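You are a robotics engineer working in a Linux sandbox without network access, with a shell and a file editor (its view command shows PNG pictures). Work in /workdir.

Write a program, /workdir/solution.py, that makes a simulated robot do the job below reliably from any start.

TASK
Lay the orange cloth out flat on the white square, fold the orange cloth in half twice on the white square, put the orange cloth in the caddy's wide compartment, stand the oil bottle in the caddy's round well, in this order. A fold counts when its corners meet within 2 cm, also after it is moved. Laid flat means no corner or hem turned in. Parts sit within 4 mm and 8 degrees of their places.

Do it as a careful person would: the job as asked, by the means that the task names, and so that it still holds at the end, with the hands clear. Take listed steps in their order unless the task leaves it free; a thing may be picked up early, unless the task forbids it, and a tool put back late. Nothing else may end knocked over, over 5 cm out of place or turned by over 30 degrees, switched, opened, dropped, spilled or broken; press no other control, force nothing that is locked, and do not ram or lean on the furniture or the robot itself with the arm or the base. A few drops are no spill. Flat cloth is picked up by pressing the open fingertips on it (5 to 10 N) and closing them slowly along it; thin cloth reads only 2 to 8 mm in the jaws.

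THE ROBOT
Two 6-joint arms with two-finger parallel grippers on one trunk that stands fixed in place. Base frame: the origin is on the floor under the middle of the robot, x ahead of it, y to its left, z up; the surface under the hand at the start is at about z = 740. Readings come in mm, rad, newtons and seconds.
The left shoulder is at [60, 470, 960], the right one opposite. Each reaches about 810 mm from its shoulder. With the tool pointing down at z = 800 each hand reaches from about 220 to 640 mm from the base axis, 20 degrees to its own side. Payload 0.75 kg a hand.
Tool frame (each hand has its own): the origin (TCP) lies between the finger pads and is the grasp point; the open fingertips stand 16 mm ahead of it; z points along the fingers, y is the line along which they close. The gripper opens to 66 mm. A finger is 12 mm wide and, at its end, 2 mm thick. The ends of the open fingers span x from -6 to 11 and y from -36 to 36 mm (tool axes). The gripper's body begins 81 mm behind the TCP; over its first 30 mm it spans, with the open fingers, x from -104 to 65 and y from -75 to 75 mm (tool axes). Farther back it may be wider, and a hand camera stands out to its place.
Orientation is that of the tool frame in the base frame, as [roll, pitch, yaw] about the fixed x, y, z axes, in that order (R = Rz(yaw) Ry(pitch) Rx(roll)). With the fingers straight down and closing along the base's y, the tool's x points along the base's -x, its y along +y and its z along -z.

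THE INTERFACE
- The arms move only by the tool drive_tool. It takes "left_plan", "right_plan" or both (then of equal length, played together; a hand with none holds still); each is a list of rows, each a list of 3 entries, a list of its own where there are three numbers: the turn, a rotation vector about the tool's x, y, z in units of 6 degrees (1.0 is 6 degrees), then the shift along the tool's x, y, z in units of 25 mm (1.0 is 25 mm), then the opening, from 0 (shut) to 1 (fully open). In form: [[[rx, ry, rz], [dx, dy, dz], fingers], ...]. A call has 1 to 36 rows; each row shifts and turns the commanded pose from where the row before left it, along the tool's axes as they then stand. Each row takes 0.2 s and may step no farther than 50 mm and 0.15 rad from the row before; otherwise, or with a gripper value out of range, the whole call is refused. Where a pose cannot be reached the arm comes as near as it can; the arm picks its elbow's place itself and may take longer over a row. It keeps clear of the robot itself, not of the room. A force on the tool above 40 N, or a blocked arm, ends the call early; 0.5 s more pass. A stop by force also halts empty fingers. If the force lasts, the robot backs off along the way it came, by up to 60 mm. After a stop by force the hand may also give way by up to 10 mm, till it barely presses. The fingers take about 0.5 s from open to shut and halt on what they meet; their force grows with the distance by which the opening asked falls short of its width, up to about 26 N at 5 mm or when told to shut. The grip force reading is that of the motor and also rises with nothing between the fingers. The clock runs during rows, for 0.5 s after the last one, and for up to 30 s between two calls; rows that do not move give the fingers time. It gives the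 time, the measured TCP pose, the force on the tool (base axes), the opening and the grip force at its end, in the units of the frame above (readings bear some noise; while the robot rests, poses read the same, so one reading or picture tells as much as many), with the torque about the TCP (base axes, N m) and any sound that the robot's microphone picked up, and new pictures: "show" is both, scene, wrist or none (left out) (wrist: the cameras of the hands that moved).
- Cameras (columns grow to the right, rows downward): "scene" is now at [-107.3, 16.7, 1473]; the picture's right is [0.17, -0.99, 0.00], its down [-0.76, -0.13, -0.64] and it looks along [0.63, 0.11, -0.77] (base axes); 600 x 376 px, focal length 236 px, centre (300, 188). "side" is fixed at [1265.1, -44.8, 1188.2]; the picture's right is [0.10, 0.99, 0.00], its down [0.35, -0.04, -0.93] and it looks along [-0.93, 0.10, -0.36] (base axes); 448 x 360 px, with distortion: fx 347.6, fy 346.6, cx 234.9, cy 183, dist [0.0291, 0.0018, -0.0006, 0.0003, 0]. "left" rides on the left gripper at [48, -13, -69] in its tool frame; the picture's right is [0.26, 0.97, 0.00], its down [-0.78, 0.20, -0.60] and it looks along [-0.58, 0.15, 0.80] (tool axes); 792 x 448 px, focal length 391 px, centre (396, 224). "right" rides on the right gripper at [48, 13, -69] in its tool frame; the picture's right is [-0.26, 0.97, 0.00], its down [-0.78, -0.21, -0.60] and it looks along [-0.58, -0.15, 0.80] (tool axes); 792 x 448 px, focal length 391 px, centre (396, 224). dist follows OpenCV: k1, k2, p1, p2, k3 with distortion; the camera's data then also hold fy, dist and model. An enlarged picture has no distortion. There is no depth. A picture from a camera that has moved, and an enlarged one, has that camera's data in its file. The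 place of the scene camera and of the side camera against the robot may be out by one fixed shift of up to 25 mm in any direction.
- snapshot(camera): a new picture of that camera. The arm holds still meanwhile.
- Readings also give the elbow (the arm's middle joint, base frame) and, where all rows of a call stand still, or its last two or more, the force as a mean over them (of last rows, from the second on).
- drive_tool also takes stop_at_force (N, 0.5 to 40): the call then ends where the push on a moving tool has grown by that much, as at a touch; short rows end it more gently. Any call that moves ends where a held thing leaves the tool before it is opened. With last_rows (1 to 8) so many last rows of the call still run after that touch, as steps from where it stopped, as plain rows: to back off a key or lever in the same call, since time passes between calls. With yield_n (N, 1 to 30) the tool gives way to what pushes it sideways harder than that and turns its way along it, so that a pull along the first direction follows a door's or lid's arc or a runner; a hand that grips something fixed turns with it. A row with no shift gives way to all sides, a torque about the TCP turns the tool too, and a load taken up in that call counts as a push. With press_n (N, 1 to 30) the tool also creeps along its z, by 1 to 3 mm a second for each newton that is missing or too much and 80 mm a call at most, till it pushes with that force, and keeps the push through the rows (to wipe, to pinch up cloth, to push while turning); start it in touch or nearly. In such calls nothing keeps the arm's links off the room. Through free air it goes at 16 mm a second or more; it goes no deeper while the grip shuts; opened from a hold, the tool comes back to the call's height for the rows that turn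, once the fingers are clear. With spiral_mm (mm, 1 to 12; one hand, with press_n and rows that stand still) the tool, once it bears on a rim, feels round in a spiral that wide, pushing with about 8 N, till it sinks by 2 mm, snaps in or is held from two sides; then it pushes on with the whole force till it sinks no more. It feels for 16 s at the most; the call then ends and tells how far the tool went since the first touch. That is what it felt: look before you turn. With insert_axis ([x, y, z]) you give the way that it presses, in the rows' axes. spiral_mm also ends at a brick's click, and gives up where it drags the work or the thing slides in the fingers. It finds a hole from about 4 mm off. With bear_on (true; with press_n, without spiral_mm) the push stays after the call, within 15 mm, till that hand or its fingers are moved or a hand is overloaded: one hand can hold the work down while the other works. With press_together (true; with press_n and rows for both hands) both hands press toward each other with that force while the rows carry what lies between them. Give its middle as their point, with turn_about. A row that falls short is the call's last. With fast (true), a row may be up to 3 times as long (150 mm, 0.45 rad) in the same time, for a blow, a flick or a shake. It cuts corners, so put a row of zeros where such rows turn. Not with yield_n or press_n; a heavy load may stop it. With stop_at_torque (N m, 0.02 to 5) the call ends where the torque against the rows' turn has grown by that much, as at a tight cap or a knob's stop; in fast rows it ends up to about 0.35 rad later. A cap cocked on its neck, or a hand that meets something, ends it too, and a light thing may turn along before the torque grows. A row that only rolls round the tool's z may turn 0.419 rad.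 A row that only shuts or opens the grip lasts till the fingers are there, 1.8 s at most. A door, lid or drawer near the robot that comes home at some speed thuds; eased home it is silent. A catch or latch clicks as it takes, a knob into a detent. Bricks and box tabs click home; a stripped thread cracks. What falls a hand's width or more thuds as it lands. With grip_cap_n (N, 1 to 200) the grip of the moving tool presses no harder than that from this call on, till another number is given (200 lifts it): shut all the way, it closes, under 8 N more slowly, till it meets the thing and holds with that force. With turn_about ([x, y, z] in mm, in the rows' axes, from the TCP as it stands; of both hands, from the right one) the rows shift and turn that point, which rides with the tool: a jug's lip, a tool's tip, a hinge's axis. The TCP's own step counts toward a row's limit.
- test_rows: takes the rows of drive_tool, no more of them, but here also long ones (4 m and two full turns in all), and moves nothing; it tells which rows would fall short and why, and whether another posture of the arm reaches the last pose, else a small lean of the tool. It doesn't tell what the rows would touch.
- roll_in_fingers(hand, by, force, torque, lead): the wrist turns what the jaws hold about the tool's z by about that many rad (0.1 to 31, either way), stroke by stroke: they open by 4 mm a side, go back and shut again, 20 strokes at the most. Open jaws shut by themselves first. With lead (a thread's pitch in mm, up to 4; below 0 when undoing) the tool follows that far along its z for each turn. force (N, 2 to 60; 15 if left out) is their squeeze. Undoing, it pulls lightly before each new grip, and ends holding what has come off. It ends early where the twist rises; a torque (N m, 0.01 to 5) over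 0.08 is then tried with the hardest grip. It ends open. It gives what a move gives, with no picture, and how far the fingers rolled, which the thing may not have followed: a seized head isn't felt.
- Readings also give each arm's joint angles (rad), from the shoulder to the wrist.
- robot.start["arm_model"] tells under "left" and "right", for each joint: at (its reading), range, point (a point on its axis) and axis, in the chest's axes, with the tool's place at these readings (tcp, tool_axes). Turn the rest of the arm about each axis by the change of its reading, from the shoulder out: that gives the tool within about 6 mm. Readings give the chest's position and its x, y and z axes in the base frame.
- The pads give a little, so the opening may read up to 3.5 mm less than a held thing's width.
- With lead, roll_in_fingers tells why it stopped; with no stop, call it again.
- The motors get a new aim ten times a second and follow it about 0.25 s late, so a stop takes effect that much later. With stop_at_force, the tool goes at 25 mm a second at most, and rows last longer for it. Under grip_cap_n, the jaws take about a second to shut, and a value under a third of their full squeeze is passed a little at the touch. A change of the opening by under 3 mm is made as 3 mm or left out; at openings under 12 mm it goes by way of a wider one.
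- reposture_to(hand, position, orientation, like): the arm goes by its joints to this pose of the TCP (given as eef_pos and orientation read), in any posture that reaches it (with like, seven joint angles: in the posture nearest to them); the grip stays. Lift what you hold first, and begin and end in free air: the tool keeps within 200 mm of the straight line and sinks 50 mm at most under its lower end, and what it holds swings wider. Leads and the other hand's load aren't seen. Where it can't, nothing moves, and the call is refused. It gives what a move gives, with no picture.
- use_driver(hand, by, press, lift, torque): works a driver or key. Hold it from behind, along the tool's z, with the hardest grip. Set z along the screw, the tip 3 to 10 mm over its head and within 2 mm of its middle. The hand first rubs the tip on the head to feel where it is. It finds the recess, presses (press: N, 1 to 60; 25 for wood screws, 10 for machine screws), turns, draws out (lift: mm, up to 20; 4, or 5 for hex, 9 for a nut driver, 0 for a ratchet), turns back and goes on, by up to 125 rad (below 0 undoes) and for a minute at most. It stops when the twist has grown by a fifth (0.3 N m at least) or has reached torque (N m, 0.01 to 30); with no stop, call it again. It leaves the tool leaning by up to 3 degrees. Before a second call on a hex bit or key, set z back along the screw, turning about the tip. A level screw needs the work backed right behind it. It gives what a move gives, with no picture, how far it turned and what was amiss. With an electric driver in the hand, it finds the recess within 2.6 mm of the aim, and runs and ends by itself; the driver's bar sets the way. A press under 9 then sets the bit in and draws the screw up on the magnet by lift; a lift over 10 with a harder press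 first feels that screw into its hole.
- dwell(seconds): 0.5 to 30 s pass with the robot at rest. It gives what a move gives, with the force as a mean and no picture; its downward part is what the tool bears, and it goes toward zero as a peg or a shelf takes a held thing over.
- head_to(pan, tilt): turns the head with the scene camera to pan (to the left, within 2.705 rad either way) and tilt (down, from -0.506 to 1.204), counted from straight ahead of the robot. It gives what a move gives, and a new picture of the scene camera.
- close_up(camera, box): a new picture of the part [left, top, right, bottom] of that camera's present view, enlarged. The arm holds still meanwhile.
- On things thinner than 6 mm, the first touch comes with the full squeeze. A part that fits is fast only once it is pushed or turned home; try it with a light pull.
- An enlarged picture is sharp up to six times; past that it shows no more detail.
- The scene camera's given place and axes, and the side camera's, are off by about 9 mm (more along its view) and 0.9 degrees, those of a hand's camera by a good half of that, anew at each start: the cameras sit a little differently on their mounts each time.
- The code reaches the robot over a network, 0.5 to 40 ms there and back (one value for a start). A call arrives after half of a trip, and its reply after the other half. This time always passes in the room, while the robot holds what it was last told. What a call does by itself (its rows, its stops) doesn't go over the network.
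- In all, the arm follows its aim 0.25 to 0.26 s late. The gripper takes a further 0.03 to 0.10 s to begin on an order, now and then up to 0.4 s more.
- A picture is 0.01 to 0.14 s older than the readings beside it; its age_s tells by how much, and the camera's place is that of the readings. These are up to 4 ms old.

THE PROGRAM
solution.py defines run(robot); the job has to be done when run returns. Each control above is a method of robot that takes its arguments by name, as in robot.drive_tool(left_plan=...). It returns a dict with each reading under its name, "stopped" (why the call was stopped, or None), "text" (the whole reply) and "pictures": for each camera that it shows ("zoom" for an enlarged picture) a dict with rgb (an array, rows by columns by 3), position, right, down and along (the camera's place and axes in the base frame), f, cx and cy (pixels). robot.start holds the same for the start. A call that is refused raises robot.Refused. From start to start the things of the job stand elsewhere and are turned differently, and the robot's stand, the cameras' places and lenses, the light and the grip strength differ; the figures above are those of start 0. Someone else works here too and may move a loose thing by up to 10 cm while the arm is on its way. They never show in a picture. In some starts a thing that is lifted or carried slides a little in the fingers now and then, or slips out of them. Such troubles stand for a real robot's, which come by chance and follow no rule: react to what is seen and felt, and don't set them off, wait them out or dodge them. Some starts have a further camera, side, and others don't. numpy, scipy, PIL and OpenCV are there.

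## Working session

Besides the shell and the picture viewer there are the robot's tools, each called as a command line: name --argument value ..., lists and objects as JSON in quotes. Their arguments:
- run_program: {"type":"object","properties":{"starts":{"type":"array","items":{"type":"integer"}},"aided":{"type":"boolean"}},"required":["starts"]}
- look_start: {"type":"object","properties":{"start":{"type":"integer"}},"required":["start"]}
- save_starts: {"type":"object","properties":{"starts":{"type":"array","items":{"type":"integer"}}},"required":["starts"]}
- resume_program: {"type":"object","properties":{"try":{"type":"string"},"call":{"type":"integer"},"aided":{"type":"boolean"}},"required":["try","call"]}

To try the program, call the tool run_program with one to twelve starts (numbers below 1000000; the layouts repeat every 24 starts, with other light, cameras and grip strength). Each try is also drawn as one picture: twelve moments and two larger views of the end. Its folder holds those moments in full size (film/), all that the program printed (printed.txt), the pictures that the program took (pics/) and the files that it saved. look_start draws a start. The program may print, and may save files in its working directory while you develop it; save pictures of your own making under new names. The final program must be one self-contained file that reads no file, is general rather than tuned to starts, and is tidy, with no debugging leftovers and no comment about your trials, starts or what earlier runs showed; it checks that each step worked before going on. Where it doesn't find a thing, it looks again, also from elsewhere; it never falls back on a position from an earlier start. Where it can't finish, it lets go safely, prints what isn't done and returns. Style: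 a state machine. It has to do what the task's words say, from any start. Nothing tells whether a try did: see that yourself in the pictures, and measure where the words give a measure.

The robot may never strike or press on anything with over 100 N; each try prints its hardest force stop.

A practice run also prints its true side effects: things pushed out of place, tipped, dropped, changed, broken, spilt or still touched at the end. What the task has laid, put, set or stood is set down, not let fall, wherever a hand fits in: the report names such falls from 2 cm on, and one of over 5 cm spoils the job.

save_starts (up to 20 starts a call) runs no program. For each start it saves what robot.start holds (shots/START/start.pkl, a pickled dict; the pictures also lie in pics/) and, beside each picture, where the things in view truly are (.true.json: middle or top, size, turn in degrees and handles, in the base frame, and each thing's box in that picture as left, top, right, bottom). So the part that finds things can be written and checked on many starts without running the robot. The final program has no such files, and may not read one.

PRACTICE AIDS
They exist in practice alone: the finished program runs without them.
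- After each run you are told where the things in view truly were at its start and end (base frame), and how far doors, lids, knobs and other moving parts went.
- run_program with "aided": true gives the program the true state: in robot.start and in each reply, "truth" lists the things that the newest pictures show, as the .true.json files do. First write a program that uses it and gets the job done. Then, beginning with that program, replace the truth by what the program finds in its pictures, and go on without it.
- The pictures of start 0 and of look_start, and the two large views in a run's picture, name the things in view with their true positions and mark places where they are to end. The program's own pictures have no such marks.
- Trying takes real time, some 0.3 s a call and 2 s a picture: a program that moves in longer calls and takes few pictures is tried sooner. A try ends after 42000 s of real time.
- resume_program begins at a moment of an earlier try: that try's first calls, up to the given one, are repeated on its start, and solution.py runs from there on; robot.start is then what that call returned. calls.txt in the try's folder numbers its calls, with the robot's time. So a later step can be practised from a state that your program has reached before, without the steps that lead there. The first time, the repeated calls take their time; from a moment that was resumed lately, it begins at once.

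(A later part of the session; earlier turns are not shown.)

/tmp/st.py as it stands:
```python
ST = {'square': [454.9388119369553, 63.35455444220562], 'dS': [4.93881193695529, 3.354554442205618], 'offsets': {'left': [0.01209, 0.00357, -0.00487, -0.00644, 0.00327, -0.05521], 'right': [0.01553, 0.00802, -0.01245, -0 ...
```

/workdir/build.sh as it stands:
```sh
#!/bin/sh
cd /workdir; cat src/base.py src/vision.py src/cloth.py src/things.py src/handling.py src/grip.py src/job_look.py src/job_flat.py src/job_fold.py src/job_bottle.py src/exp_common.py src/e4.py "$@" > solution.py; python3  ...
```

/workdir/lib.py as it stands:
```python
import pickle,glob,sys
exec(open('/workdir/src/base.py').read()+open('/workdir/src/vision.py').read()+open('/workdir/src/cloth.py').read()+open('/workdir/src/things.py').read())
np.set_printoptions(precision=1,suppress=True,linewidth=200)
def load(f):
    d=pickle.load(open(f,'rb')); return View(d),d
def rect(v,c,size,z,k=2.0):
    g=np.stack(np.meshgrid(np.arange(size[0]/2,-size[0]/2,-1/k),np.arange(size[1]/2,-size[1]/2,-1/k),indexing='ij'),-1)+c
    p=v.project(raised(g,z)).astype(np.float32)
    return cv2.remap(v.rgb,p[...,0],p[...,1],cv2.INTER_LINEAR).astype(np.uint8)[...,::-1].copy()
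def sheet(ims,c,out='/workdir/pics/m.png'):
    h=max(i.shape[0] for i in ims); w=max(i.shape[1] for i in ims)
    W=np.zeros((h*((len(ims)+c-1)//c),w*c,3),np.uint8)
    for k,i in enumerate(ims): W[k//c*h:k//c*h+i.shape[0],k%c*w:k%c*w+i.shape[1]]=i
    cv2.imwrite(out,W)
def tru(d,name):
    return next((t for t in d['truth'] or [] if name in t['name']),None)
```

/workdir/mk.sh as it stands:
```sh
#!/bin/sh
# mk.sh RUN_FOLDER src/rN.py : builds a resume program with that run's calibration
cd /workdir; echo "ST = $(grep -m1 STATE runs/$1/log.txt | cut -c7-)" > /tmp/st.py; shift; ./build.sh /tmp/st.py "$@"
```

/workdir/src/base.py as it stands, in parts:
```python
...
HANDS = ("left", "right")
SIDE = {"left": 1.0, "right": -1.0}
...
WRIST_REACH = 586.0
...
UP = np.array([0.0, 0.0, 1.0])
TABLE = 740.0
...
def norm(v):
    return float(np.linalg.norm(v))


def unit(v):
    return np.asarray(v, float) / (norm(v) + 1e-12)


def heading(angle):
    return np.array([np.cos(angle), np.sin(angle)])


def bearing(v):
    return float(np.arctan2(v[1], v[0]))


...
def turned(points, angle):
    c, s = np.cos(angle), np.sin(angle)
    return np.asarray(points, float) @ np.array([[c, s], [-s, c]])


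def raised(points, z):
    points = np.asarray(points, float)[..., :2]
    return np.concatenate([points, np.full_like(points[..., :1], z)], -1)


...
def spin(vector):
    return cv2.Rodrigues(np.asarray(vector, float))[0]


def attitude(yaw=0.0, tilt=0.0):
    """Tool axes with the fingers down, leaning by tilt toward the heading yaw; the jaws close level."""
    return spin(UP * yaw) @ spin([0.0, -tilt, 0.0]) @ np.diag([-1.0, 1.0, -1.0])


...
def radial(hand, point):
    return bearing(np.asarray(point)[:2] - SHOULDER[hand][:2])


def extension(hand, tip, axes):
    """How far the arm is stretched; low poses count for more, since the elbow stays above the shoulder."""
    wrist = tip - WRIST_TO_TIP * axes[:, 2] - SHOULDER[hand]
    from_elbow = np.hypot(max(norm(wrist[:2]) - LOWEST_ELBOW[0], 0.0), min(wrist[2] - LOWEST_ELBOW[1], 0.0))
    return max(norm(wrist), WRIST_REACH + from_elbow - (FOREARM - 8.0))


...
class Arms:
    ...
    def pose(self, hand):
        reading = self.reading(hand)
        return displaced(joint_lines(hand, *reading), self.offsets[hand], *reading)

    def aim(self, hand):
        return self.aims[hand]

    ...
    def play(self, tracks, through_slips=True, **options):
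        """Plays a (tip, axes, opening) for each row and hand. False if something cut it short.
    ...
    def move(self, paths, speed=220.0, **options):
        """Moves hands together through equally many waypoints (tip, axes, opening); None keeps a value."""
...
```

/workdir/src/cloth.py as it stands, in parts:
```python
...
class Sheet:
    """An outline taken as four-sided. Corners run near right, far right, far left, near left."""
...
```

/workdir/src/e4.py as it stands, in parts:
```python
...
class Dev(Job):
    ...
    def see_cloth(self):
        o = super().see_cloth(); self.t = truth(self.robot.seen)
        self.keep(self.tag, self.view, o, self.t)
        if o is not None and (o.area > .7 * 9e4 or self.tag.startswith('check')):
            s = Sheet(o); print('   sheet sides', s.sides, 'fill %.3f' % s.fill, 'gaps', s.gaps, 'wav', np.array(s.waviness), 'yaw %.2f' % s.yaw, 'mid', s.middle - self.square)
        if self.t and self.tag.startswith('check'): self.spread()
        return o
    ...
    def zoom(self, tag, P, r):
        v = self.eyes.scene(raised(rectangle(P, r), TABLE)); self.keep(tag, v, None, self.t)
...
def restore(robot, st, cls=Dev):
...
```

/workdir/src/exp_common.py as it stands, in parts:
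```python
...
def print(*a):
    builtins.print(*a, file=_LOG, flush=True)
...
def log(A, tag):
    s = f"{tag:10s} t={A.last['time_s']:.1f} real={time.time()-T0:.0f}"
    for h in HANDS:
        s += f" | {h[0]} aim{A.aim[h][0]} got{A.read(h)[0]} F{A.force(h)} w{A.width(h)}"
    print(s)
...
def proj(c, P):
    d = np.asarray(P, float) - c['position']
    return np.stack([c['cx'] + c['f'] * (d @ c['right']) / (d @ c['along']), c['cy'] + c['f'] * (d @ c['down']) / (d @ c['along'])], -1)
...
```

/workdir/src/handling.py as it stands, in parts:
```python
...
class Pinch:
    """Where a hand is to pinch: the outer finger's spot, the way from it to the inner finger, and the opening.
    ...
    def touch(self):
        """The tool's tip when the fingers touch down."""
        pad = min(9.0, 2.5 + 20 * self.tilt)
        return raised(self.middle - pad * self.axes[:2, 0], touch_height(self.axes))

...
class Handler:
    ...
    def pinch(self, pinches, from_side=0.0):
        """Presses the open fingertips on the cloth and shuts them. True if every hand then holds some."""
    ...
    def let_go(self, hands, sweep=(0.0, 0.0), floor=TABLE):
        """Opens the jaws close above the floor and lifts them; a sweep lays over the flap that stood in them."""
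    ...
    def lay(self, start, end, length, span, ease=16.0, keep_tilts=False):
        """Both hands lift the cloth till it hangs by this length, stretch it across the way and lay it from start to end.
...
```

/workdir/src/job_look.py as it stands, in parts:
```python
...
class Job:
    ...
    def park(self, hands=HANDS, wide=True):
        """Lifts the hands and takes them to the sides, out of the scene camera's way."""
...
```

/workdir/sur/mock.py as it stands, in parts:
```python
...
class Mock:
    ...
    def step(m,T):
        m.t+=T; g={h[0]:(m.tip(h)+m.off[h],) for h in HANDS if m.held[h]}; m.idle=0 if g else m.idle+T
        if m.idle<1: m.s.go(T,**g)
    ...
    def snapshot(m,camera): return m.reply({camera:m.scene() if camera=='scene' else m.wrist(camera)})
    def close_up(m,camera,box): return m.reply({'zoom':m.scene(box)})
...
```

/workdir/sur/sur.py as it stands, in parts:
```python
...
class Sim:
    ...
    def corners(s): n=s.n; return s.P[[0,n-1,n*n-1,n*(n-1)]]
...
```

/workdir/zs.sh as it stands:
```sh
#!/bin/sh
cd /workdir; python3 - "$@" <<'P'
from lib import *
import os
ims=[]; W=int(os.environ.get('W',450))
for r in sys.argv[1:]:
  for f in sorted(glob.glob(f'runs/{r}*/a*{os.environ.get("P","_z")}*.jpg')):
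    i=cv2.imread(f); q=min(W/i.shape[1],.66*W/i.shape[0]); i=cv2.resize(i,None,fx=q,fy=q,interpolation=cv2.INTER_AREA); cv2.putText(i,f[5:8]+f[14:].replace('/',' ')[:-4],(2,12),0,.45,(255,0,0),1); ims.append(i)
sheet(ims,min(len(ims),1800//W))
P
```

```bash
cd /workdir; grep -v '_z[0-9]' runs/020_start0/log.txt | grep -v 'hover\|pinch<log\|up<\|sheet' | cut -c1-190; ./zs.sh 020
```

```text
LOOK 1 first area 1.01 [[591, -104, 746], [595, 189, 749], [288, 191, 745], [290, -82, 749]] (0.98, 750.0) real 4
CORNERS first [(13, 8), (2, 5), (9, 8), (0, 4)]
  pin<<module>             t=104.3 | l [467.6  83.5 752.8] lag[-0.6  0.9  0.3] Fz3 w13.9
  press_on<pin             t=105.3 | l [467.4  83.9 741.3] lag[ 2.8 -2.2  7.8] Fz1 w13.9
  stroke<<module>          t=109.4 | r [326.3 -53.2 751.9] lag[-0.7 -1.4 -0.6] Fz3 w0.0
  press_on<stroke          t=110.3 | r [326.6 -52.6 741.6] lag[0.7 1.  4.1] Fz11 w0.0
  stroke<<module>          t=112.9 | r [284.1 -96.3 742. ] lag[5.3 2.1 4.5] Fz-0 w0.0
LOOK 2 iron area 0.96 [[569, -111, 746], [585, 181, 749], [280, 175, 745], [275, -93, 753]] (0.93, 753.0) real 55
CORNERS iron [(8, 12), (5, 5), (16, 8), (8, 4)]
  pin<<module>             t=120.5 | l [467.3  82.7 752. ] lag[-2.4 -1.1 -0.5] Fz3 w14.1
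  press_on<pin             t=121.4 | l [467.8  82.8 741.2] lag[ 1.6 -4.3  7.7] Fz1 w14.1
  stroke<<module>          t=125.6 | r [321.5 -56.8 752. ] lag[ 0.6  0.4 -0.5] Fz4 w0.0
  press_on<stroke          t=126.5 | r [321.9 -56.1 741.6] lag[2.2 2.9 4.1] Fz12 w0.0
  stroke<<module>          t=128.2 | r [297.2 -83.9 741.9] lag[6.5 2.5 4.4] Fz-2 w0.0
LOOK 5 dwell area 0.95 [[563, -113, 746], [581, 178, 749], [276, 172, 745], [271, -94, 753]] (0.93, 755.0) real 149
CORNERS dwell [(5, 12), (5, 5), (16, 8), (9, 4)]
  PINCH [('l', [305.0, 165.0], 'yaw -2.35 tilt 0.00 askew 0.00 op 46', 10)]
  press_on<shut_on         t=148.3 | l [303.5 159.9 741.1] lag[ 1.9 -5.4  5.1] Fz15 w45.0
  shut_on<pinch            t=150.2 | l [319.6 144.5 741.4] lag[ 1.5 -4.7  6.4] Fz15 w3.2
LOOK 7 hook area 0.96 [[565, -113, 746], [579, 180, 749], [292, 170, 741], [269, -97, 753]] (0.93, 759.0) real 183
CORNERS hook [(3, 12), (6, 5), (12, 8), (15, 0)]
  pin<<module>             t=158.8 | r [465.7   5.4 754.8] lag[ 0.5 -2.3  0.3] Fz3 w14.4
  press_on<pin             t=159.7 | r [465.1   6.3 743.5] lag[3.1 2.4 8. ] Fz-1 w14.4
  stroke<<module>          t=163.9 | l [339.4 129.7 752.5] lag[-1.  -0.6 -0. ] Fz4 w0.0
  press_on<stroke          t=164.8 | l [339.3 129.5 741.4] lag[ 0.3 -2.4  3.9] Fz14 w0.0
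  stroke<<module>          t=167.9 | l [280.9 188.5 741.8] lag[ 2.6 -2.9  4.3] Fz1 w0.0
LOOK 9 hookiron area 1.01 [[528, -57, 747], [530, 233, 749], [225, 235, 741], [225, -48, 753]] (0.98, 753.0) real 241
CORNERS hookiron [(2, 12), (1, 6), (10, 8), (5, 0)]
```

View /workdir/pics/m.png

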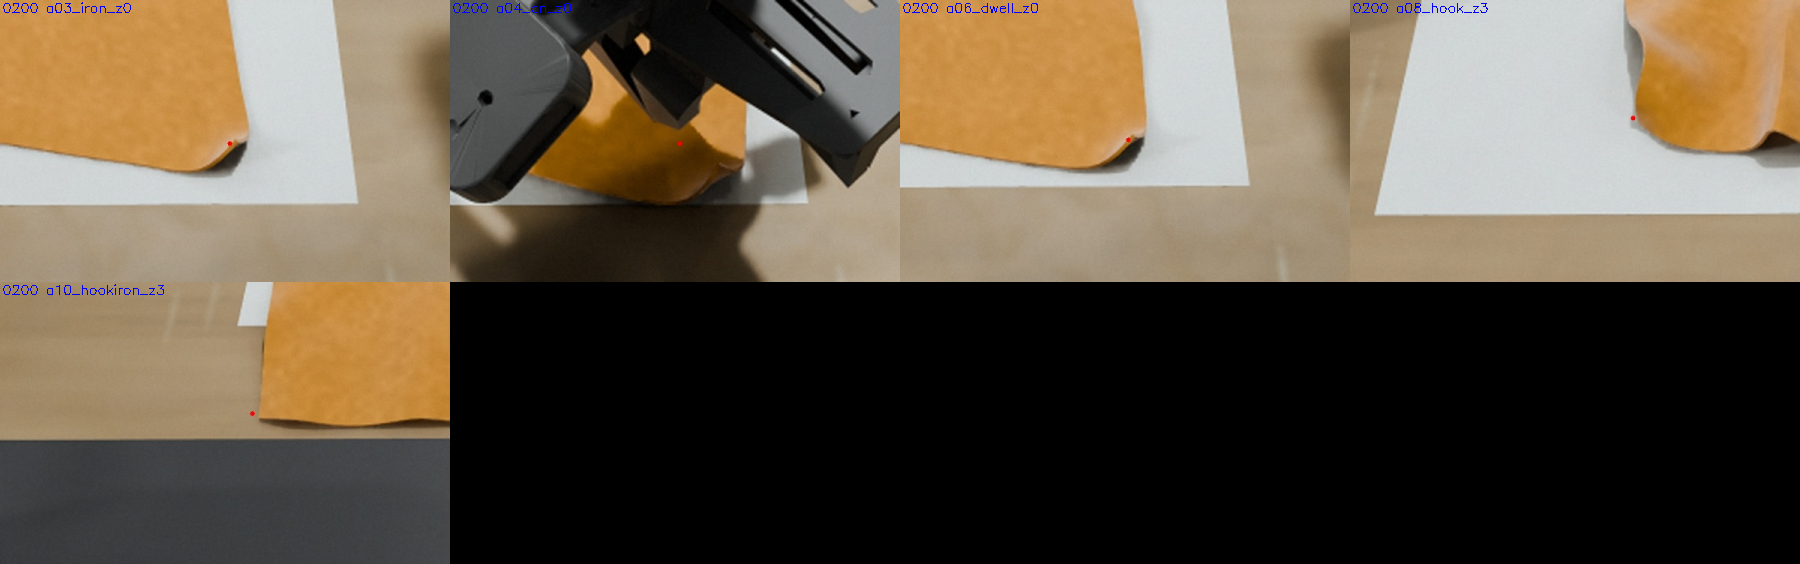

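```bash
cd /workdir
cat >> src/x1.py <<'E'
def side_view(J, tag, P, r=120):
    cam = J.robot.start['pictures'].get('side') if J.robot.start.get('pictures') else None
    cam = cam or J.robot.snapshot(camera='side')['pictures']['side']
    uv = proj(cam, P); k = cam['f'] * r / ((np.asarray(P) - cam['position']) @ cam['along'])
    rep = J.robot.close_up(camera='side', box=[int(uv[0] - k), int(uv[1] - .66 * k), int(uv[0] + k), int(uv[1] + .66 * k)])
    J.n += 1; cv2.imwrite(f'a{J.n:02d}_{tag}_z.jpg', rep['pictures']['zoom']['rgb'][..., ::-1])
def rolled(p, angle):
    """lower the outer finger"""
    p.axes = spin(raised(turned(p.line, np.pi / 2), 0) * -angle) @ p.axes
def finish_fold2(J, side=1):
    A, H = J.arms, J.handler
    t = {h: A.aim(h)[0] for h in HANDS}
    A.move({h: [(raised(t[h], TABLE + 40),)] for h in HANDS}); side_view(J, 'lifted', A.pose('left')[0], 90)
    end = np.array([max(J.square[0] - 165, 350.0), J.square[1] + np.clip(20 - J.square[1], -90, 90)])
    span = norm(A.pose("left")[0] - A.pose("right")[0])
    H.lay(end + [side * 210, 0], end, 130.0, span + 2, ease=0.0, keep_tilts=True)
    H.let_go(HANDS, sweep=(-side * 22.0, 0.0))
    J.tag = 'check_quarter'; J.park(wide=False); J.see_cloth(); J.zoom('quarter_z', Sheet(J.cloth).middle, (200, 230))
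def strip(J):
    J.tag = 'check_half'; J.park(wide=False); J.see_cloth(); sh = Sheet(J.cloth)
    near, far = (sh.corners[[0, 3]].mean(0), sh.corners[[1, 2]].mean(0)); along = unit(far - near)
    return sh, near, far, along, turned(along, np.pi / 2)
E
cat > src/r16.py <<'E'
def run(robot):
    J = restore(robot, ST); A, H = J.arms, J.handler
    J.see_cloth(); step(J, J.fold_once); sh, near, far, along, across = strip(J); print('CALL', J.robot.calls, A.last['time_s'])
    pf = Pinch('left', far + 5 * along, -along, 32., thickness=0); rolled(pf, .12)
    pn = Pinch('right', near + 7 * along - 22 * across, across, 44., True, stance=(bearing(along) + .2, .7), thickness=0)
    print(pf.axes)
    H.pinch([pf, pn], from_side=130.); finish_fold2(J)
E
./mk.sh 018_start0 src/x1.py src/r16.py
```

```text
(no output)
```

resume_program --try "018_start0" --call 65 --aided true

```text
start 0: the program ran to its end; ended at 149 s after 34 calls; force stops 0; side effects: none; picture: runs/021_start0/film.png
truly, at the start (base frame, mm): orange cloth middle [434.0, -340.0, 761.0], its own corners [[487.0, -353.0, 741.0], [456.0, -250.0, 741.0], [454.0, -362.0, 773.0], [384.0, -446.0, 742.0]], 22% lying open; white square top [450.0, 60.0, 740.0], turned -90.0 degrees; caddy's wide compartment top [425.0, 390.0, 746.0], turned -90.0 degrees; brown oil bottle middle [402.0, 564.0, 797.0], turned -81.0 degrees; wooden care caddy middle [450.0, 390.0, 760.0], turned -90.0 degrees
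truly, at the end (base frame, mm): orange cloth middle [402.0, -8.0, 751.0], its own corners [[470.0, 91.0, 741.0], [407.0, 85.0, 741.0], [410.0, -26.0, 741.0], [503.0, -17.0, 741.0]], 30% lying open; white square top [450.0, 60.0, 740.0], turned -90.0 degrees; caddy's wide compartment top [425.0, 390.0, 746.0], turned -90.0 degrees; brown oil bottle middle [402.0, 564.0, 797.0], turned -81.0 degrees; wooden care caddy middle [450.0, 390.0, 760.0], turned -90.0 degrees
```

```bash
cd /workdir; grep -v '_z[0-9]' runs/021_start0/log.txt | grep -v 'hover\|up<\|sheet' | cut -c1-190; P="" ./zs.sh 021; cat runs/021_start0/printed.txt | tail -5; cat runs/021_start0/calls.txt | head -30
```

```text
LOOK 1  area 1.01 [[591, -104, 746], [595, 189, 749], [288, 191, 745], [290, -82, 749]] (0.98, 750.0) real 4
## fold_once 101.8 call 4
  PINCH [('l', [450.0, 186.0], 'yaw -1.56 tilt 0.00 askew 0.00 op 38', 140), ('r', [443.0, -83.0], 'yaw 1.54 tilt 0.00 askew 0.00 op 38', 130)]
  pinch<logged_pinch       t=104.9 | l [450.7 183.8 753.7] lag[1.  0.6 1.2] Fz3 w38.8 | r [444.  -81.2 755.3] lag[ 1.2 -0.3  2.8] Fz4 w38.6
  press_on<shut_on         t=108.1 | l [450.  183.4 741.6] lag[ 3.6 -0.9  5.6] Fz13 w36.9 | r [442.5 -81.6 741.4] lag[2.8 1.2 5.4] Fz8 w39.0
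  shut_on<pinch            t=114.9 | l [448.1 181.5 741.4] lag[ 1.7 -2.8  6.5] Fz14 w3.6 | r [441.1 -79.8 741.6] lag[1.4 3.  6.7] Fz10 w3.0
  lay<fold_once            t=115.8 | l [447.2 180.7 782.6] lag[-0.8  1.2 -2.4] Fz-6 w2.9 | r [443.1 -79.5 783.2] lag[ 1.9 -1.7 -1.8] Fz-6 w2.9
  lay<fold_once            t=118.1 | l [574.1 177.4 913.1] lag[-0.9  0.7  6.1] Fz0 w2.9 | r [574.7 -87.6 910.8] lag[-0.3 -0.9  3.8] Fz2 w2.9
LOOK 2 hang None [[572, -105, 767], [588, 182, 778], [542, 179, 774], [557, -97, 782]] (0.09, 926.0) real 80
   hand->corners {'left': [315, 137, 142, 301], 'right': [144, 304, 304, 130]}
  put_down<lay             t=120.5 | l [347.2 176.7 746.5] lag[ 2.2  0.  -1.6] Fz-5 w2.9 | r [345.4 -86.1 746.3] lag[ 0.4  0.6 -1.7] Fz-5 w2.9
LOOK 3 check_half area 0.50 [[485, -108, 746], [484, 185, 750], [483, 187, 741], [467, -95, 741]] (0.51, 753.0) real 119
   SPREAD check_half [9, 22, 280, 282, 293, 295]
CALL 17 126.9
[[-0.   1.  -0.1]
 [ 1.  -0.  -0.2]
 [-0.2 -0.1 -1. ]]
  PINCH [('l', [485.0, 45.0], 'yaw -1.57 tilt 0.18 askew 0.00 op 32', 139), ('r', [351.0, 46.0], 'yaw 0.20 tilt 0.70 askew 0.20 op 44', 166)]
  pinch<logged_pinch       t=130.7 | l [481.7  40.2 752.7] lag[-3.8  0.7 -1.8] Fz3 w31.0 | r [356.   47.9 759.5] lag[-1.7  0.7  1.2] Fz5 w42.8
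  press_on<shut_on         t=131.6 | l [483.1  38.1 743.2] lag[-0.1 -3.6  5.3] Fz-2 w30.8 | r [355.9  47.6 748.5] lag[-0.3  3.2  6.7] Fz9 w42.8
  press_on<shut_on         t=132.3 | l [483.1  38.1 743.3] lag[-0.5 -3.2  4.6] Fz-2 w30.8 | r [355.8  47.8 748.6] lag[-1.2  2.1  4.6] Fz7 w42.9
  shut_on<pinch            t=134.2 | l [470.8  40.3 744.2] lag[ 3.1 -1.2  5.3] Fz-0 w3.0 | r [357.1  49.1 748.8] lag[0.1 3.3 5.9] Fz7 w3.2
  finish_fold2<<module>    t=135.0 | l [467.6  41.8 778.6] lag[-0.1  0.4 -1.4] Fz-6 w2.7 | r [357.   48.3 780.3] lag[-0.   2.6  0.3] Fz-6 w3.2
  lay<finish_fold2         t=135.7 | l [468.2  41.8 784.2] lag[ 0.6 -0.  -0.8] Fz-6 w2.7 | r [356.4  48.  782.8] lag[-0.5 -0.3 -2.2] Fz-7 w3.2
  lay<finish_fold2         t=139.9 | l [558.7  76.2 902.4] lag[-1.3 -0.2 -2.6] Fz2 w2.7 | r [559.4 -38.1 908.3] lag[-0.6 -1.7  3.3] Fz-0 w3.0
LOOK 5 hang None [[562, 99, 786], [511, 83, 788], [486, -19, 741], [551, 1, 741]] (0.16, 914.0) real 187
   hand->corners {'left': [120, 123, 198, 177], 'right': [186, 178, 182, 173]}
  put_down<lay             t=142.3 | l [348.8  76.2 747.2] lag[-1.2 -0.3 -0.4] Fz-5 w2.7 | r [350.9 -37.5 753.3] lag[ 0.9 -1.   1.5] Fz-4 w3.2
LOOK 6 check_quarter area 0.31 [[470, 91, 741], [407, 85, 741], [410, -26, 741], [503, -17, 741]] (0.3, 783.0) real 225
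   SPREAD check_quarter [63, 93, 111, 112, 131, 140]
LOOK 7 quarter_z None [[470, 91, 741], [407, 85, 741], [410, -26, 741], [503, -17, 741]] (0.3, 783.0) real 226
1 0.8 s reposture_to
2 1.5 s reposture_to
3 3.6 s drive_tool
4 4.8 s head_to
5 4.8 s close_up
6 4.8 s close_up
7 7.6 s drive_tool
8 8.3 s drive_tool
9 10.2 s drive_tool
10 10.9 s drive_tool
11 13.1 s drive_tool
12 13.8 s drive_tool
13 15.1 s drive_tool
14 15.8 s drive_tool
15 19.7 s drive_tool
16 19.7 s close_up
17 19.7 s close_up
18 21.8 s drive_tool
19 21.8 s close_up
20 21.8 s close_up
21 24.4 s drive_tool
22 25.4 s drive_tool
23 27.3 s drive_tool
24 28.4 s drive_tool
25 32.2 s drive_tool
26 32.2 s close_up
27 36.9 s drive_tool
28 37.0 s close_up
29 37.0 s close_up
30 39.5 s drive_tool
```

View /workdir/pics/m.png

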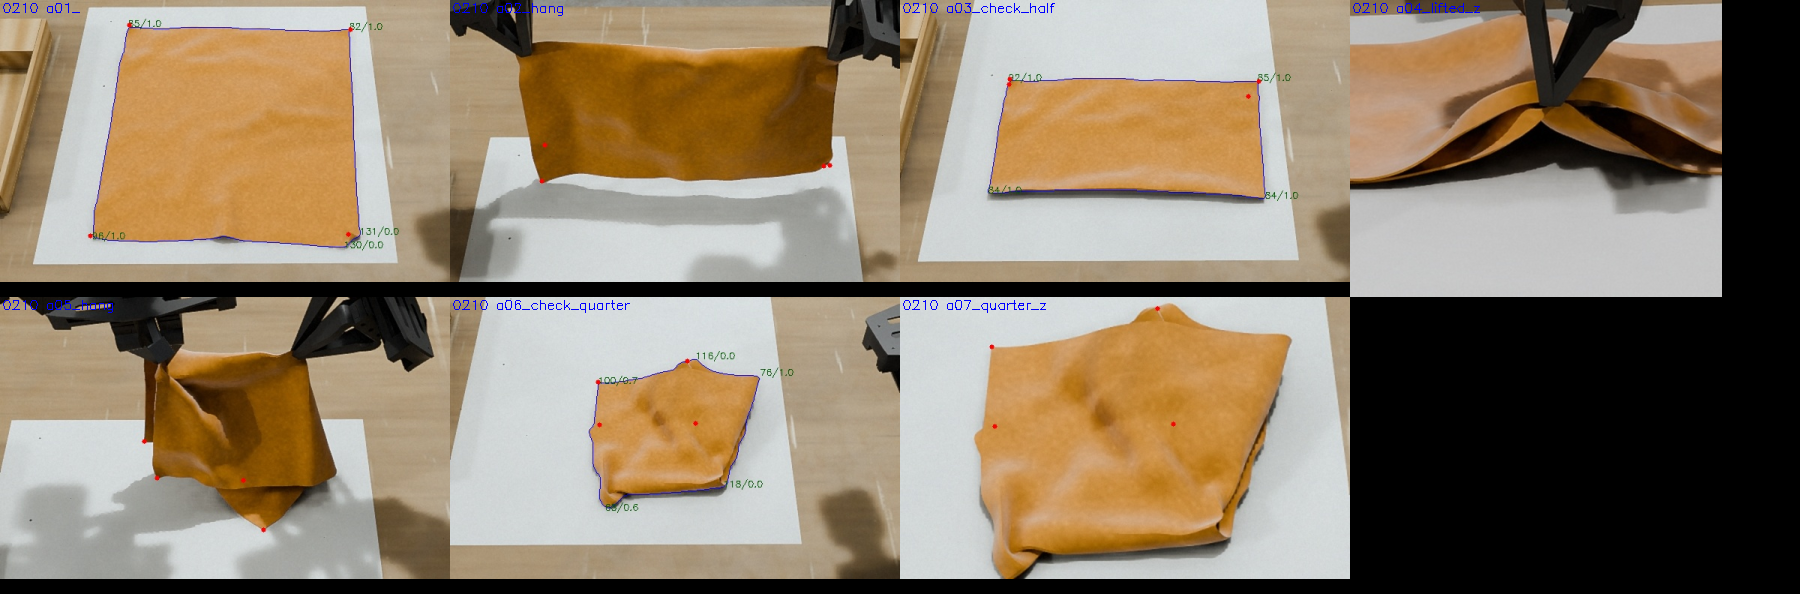

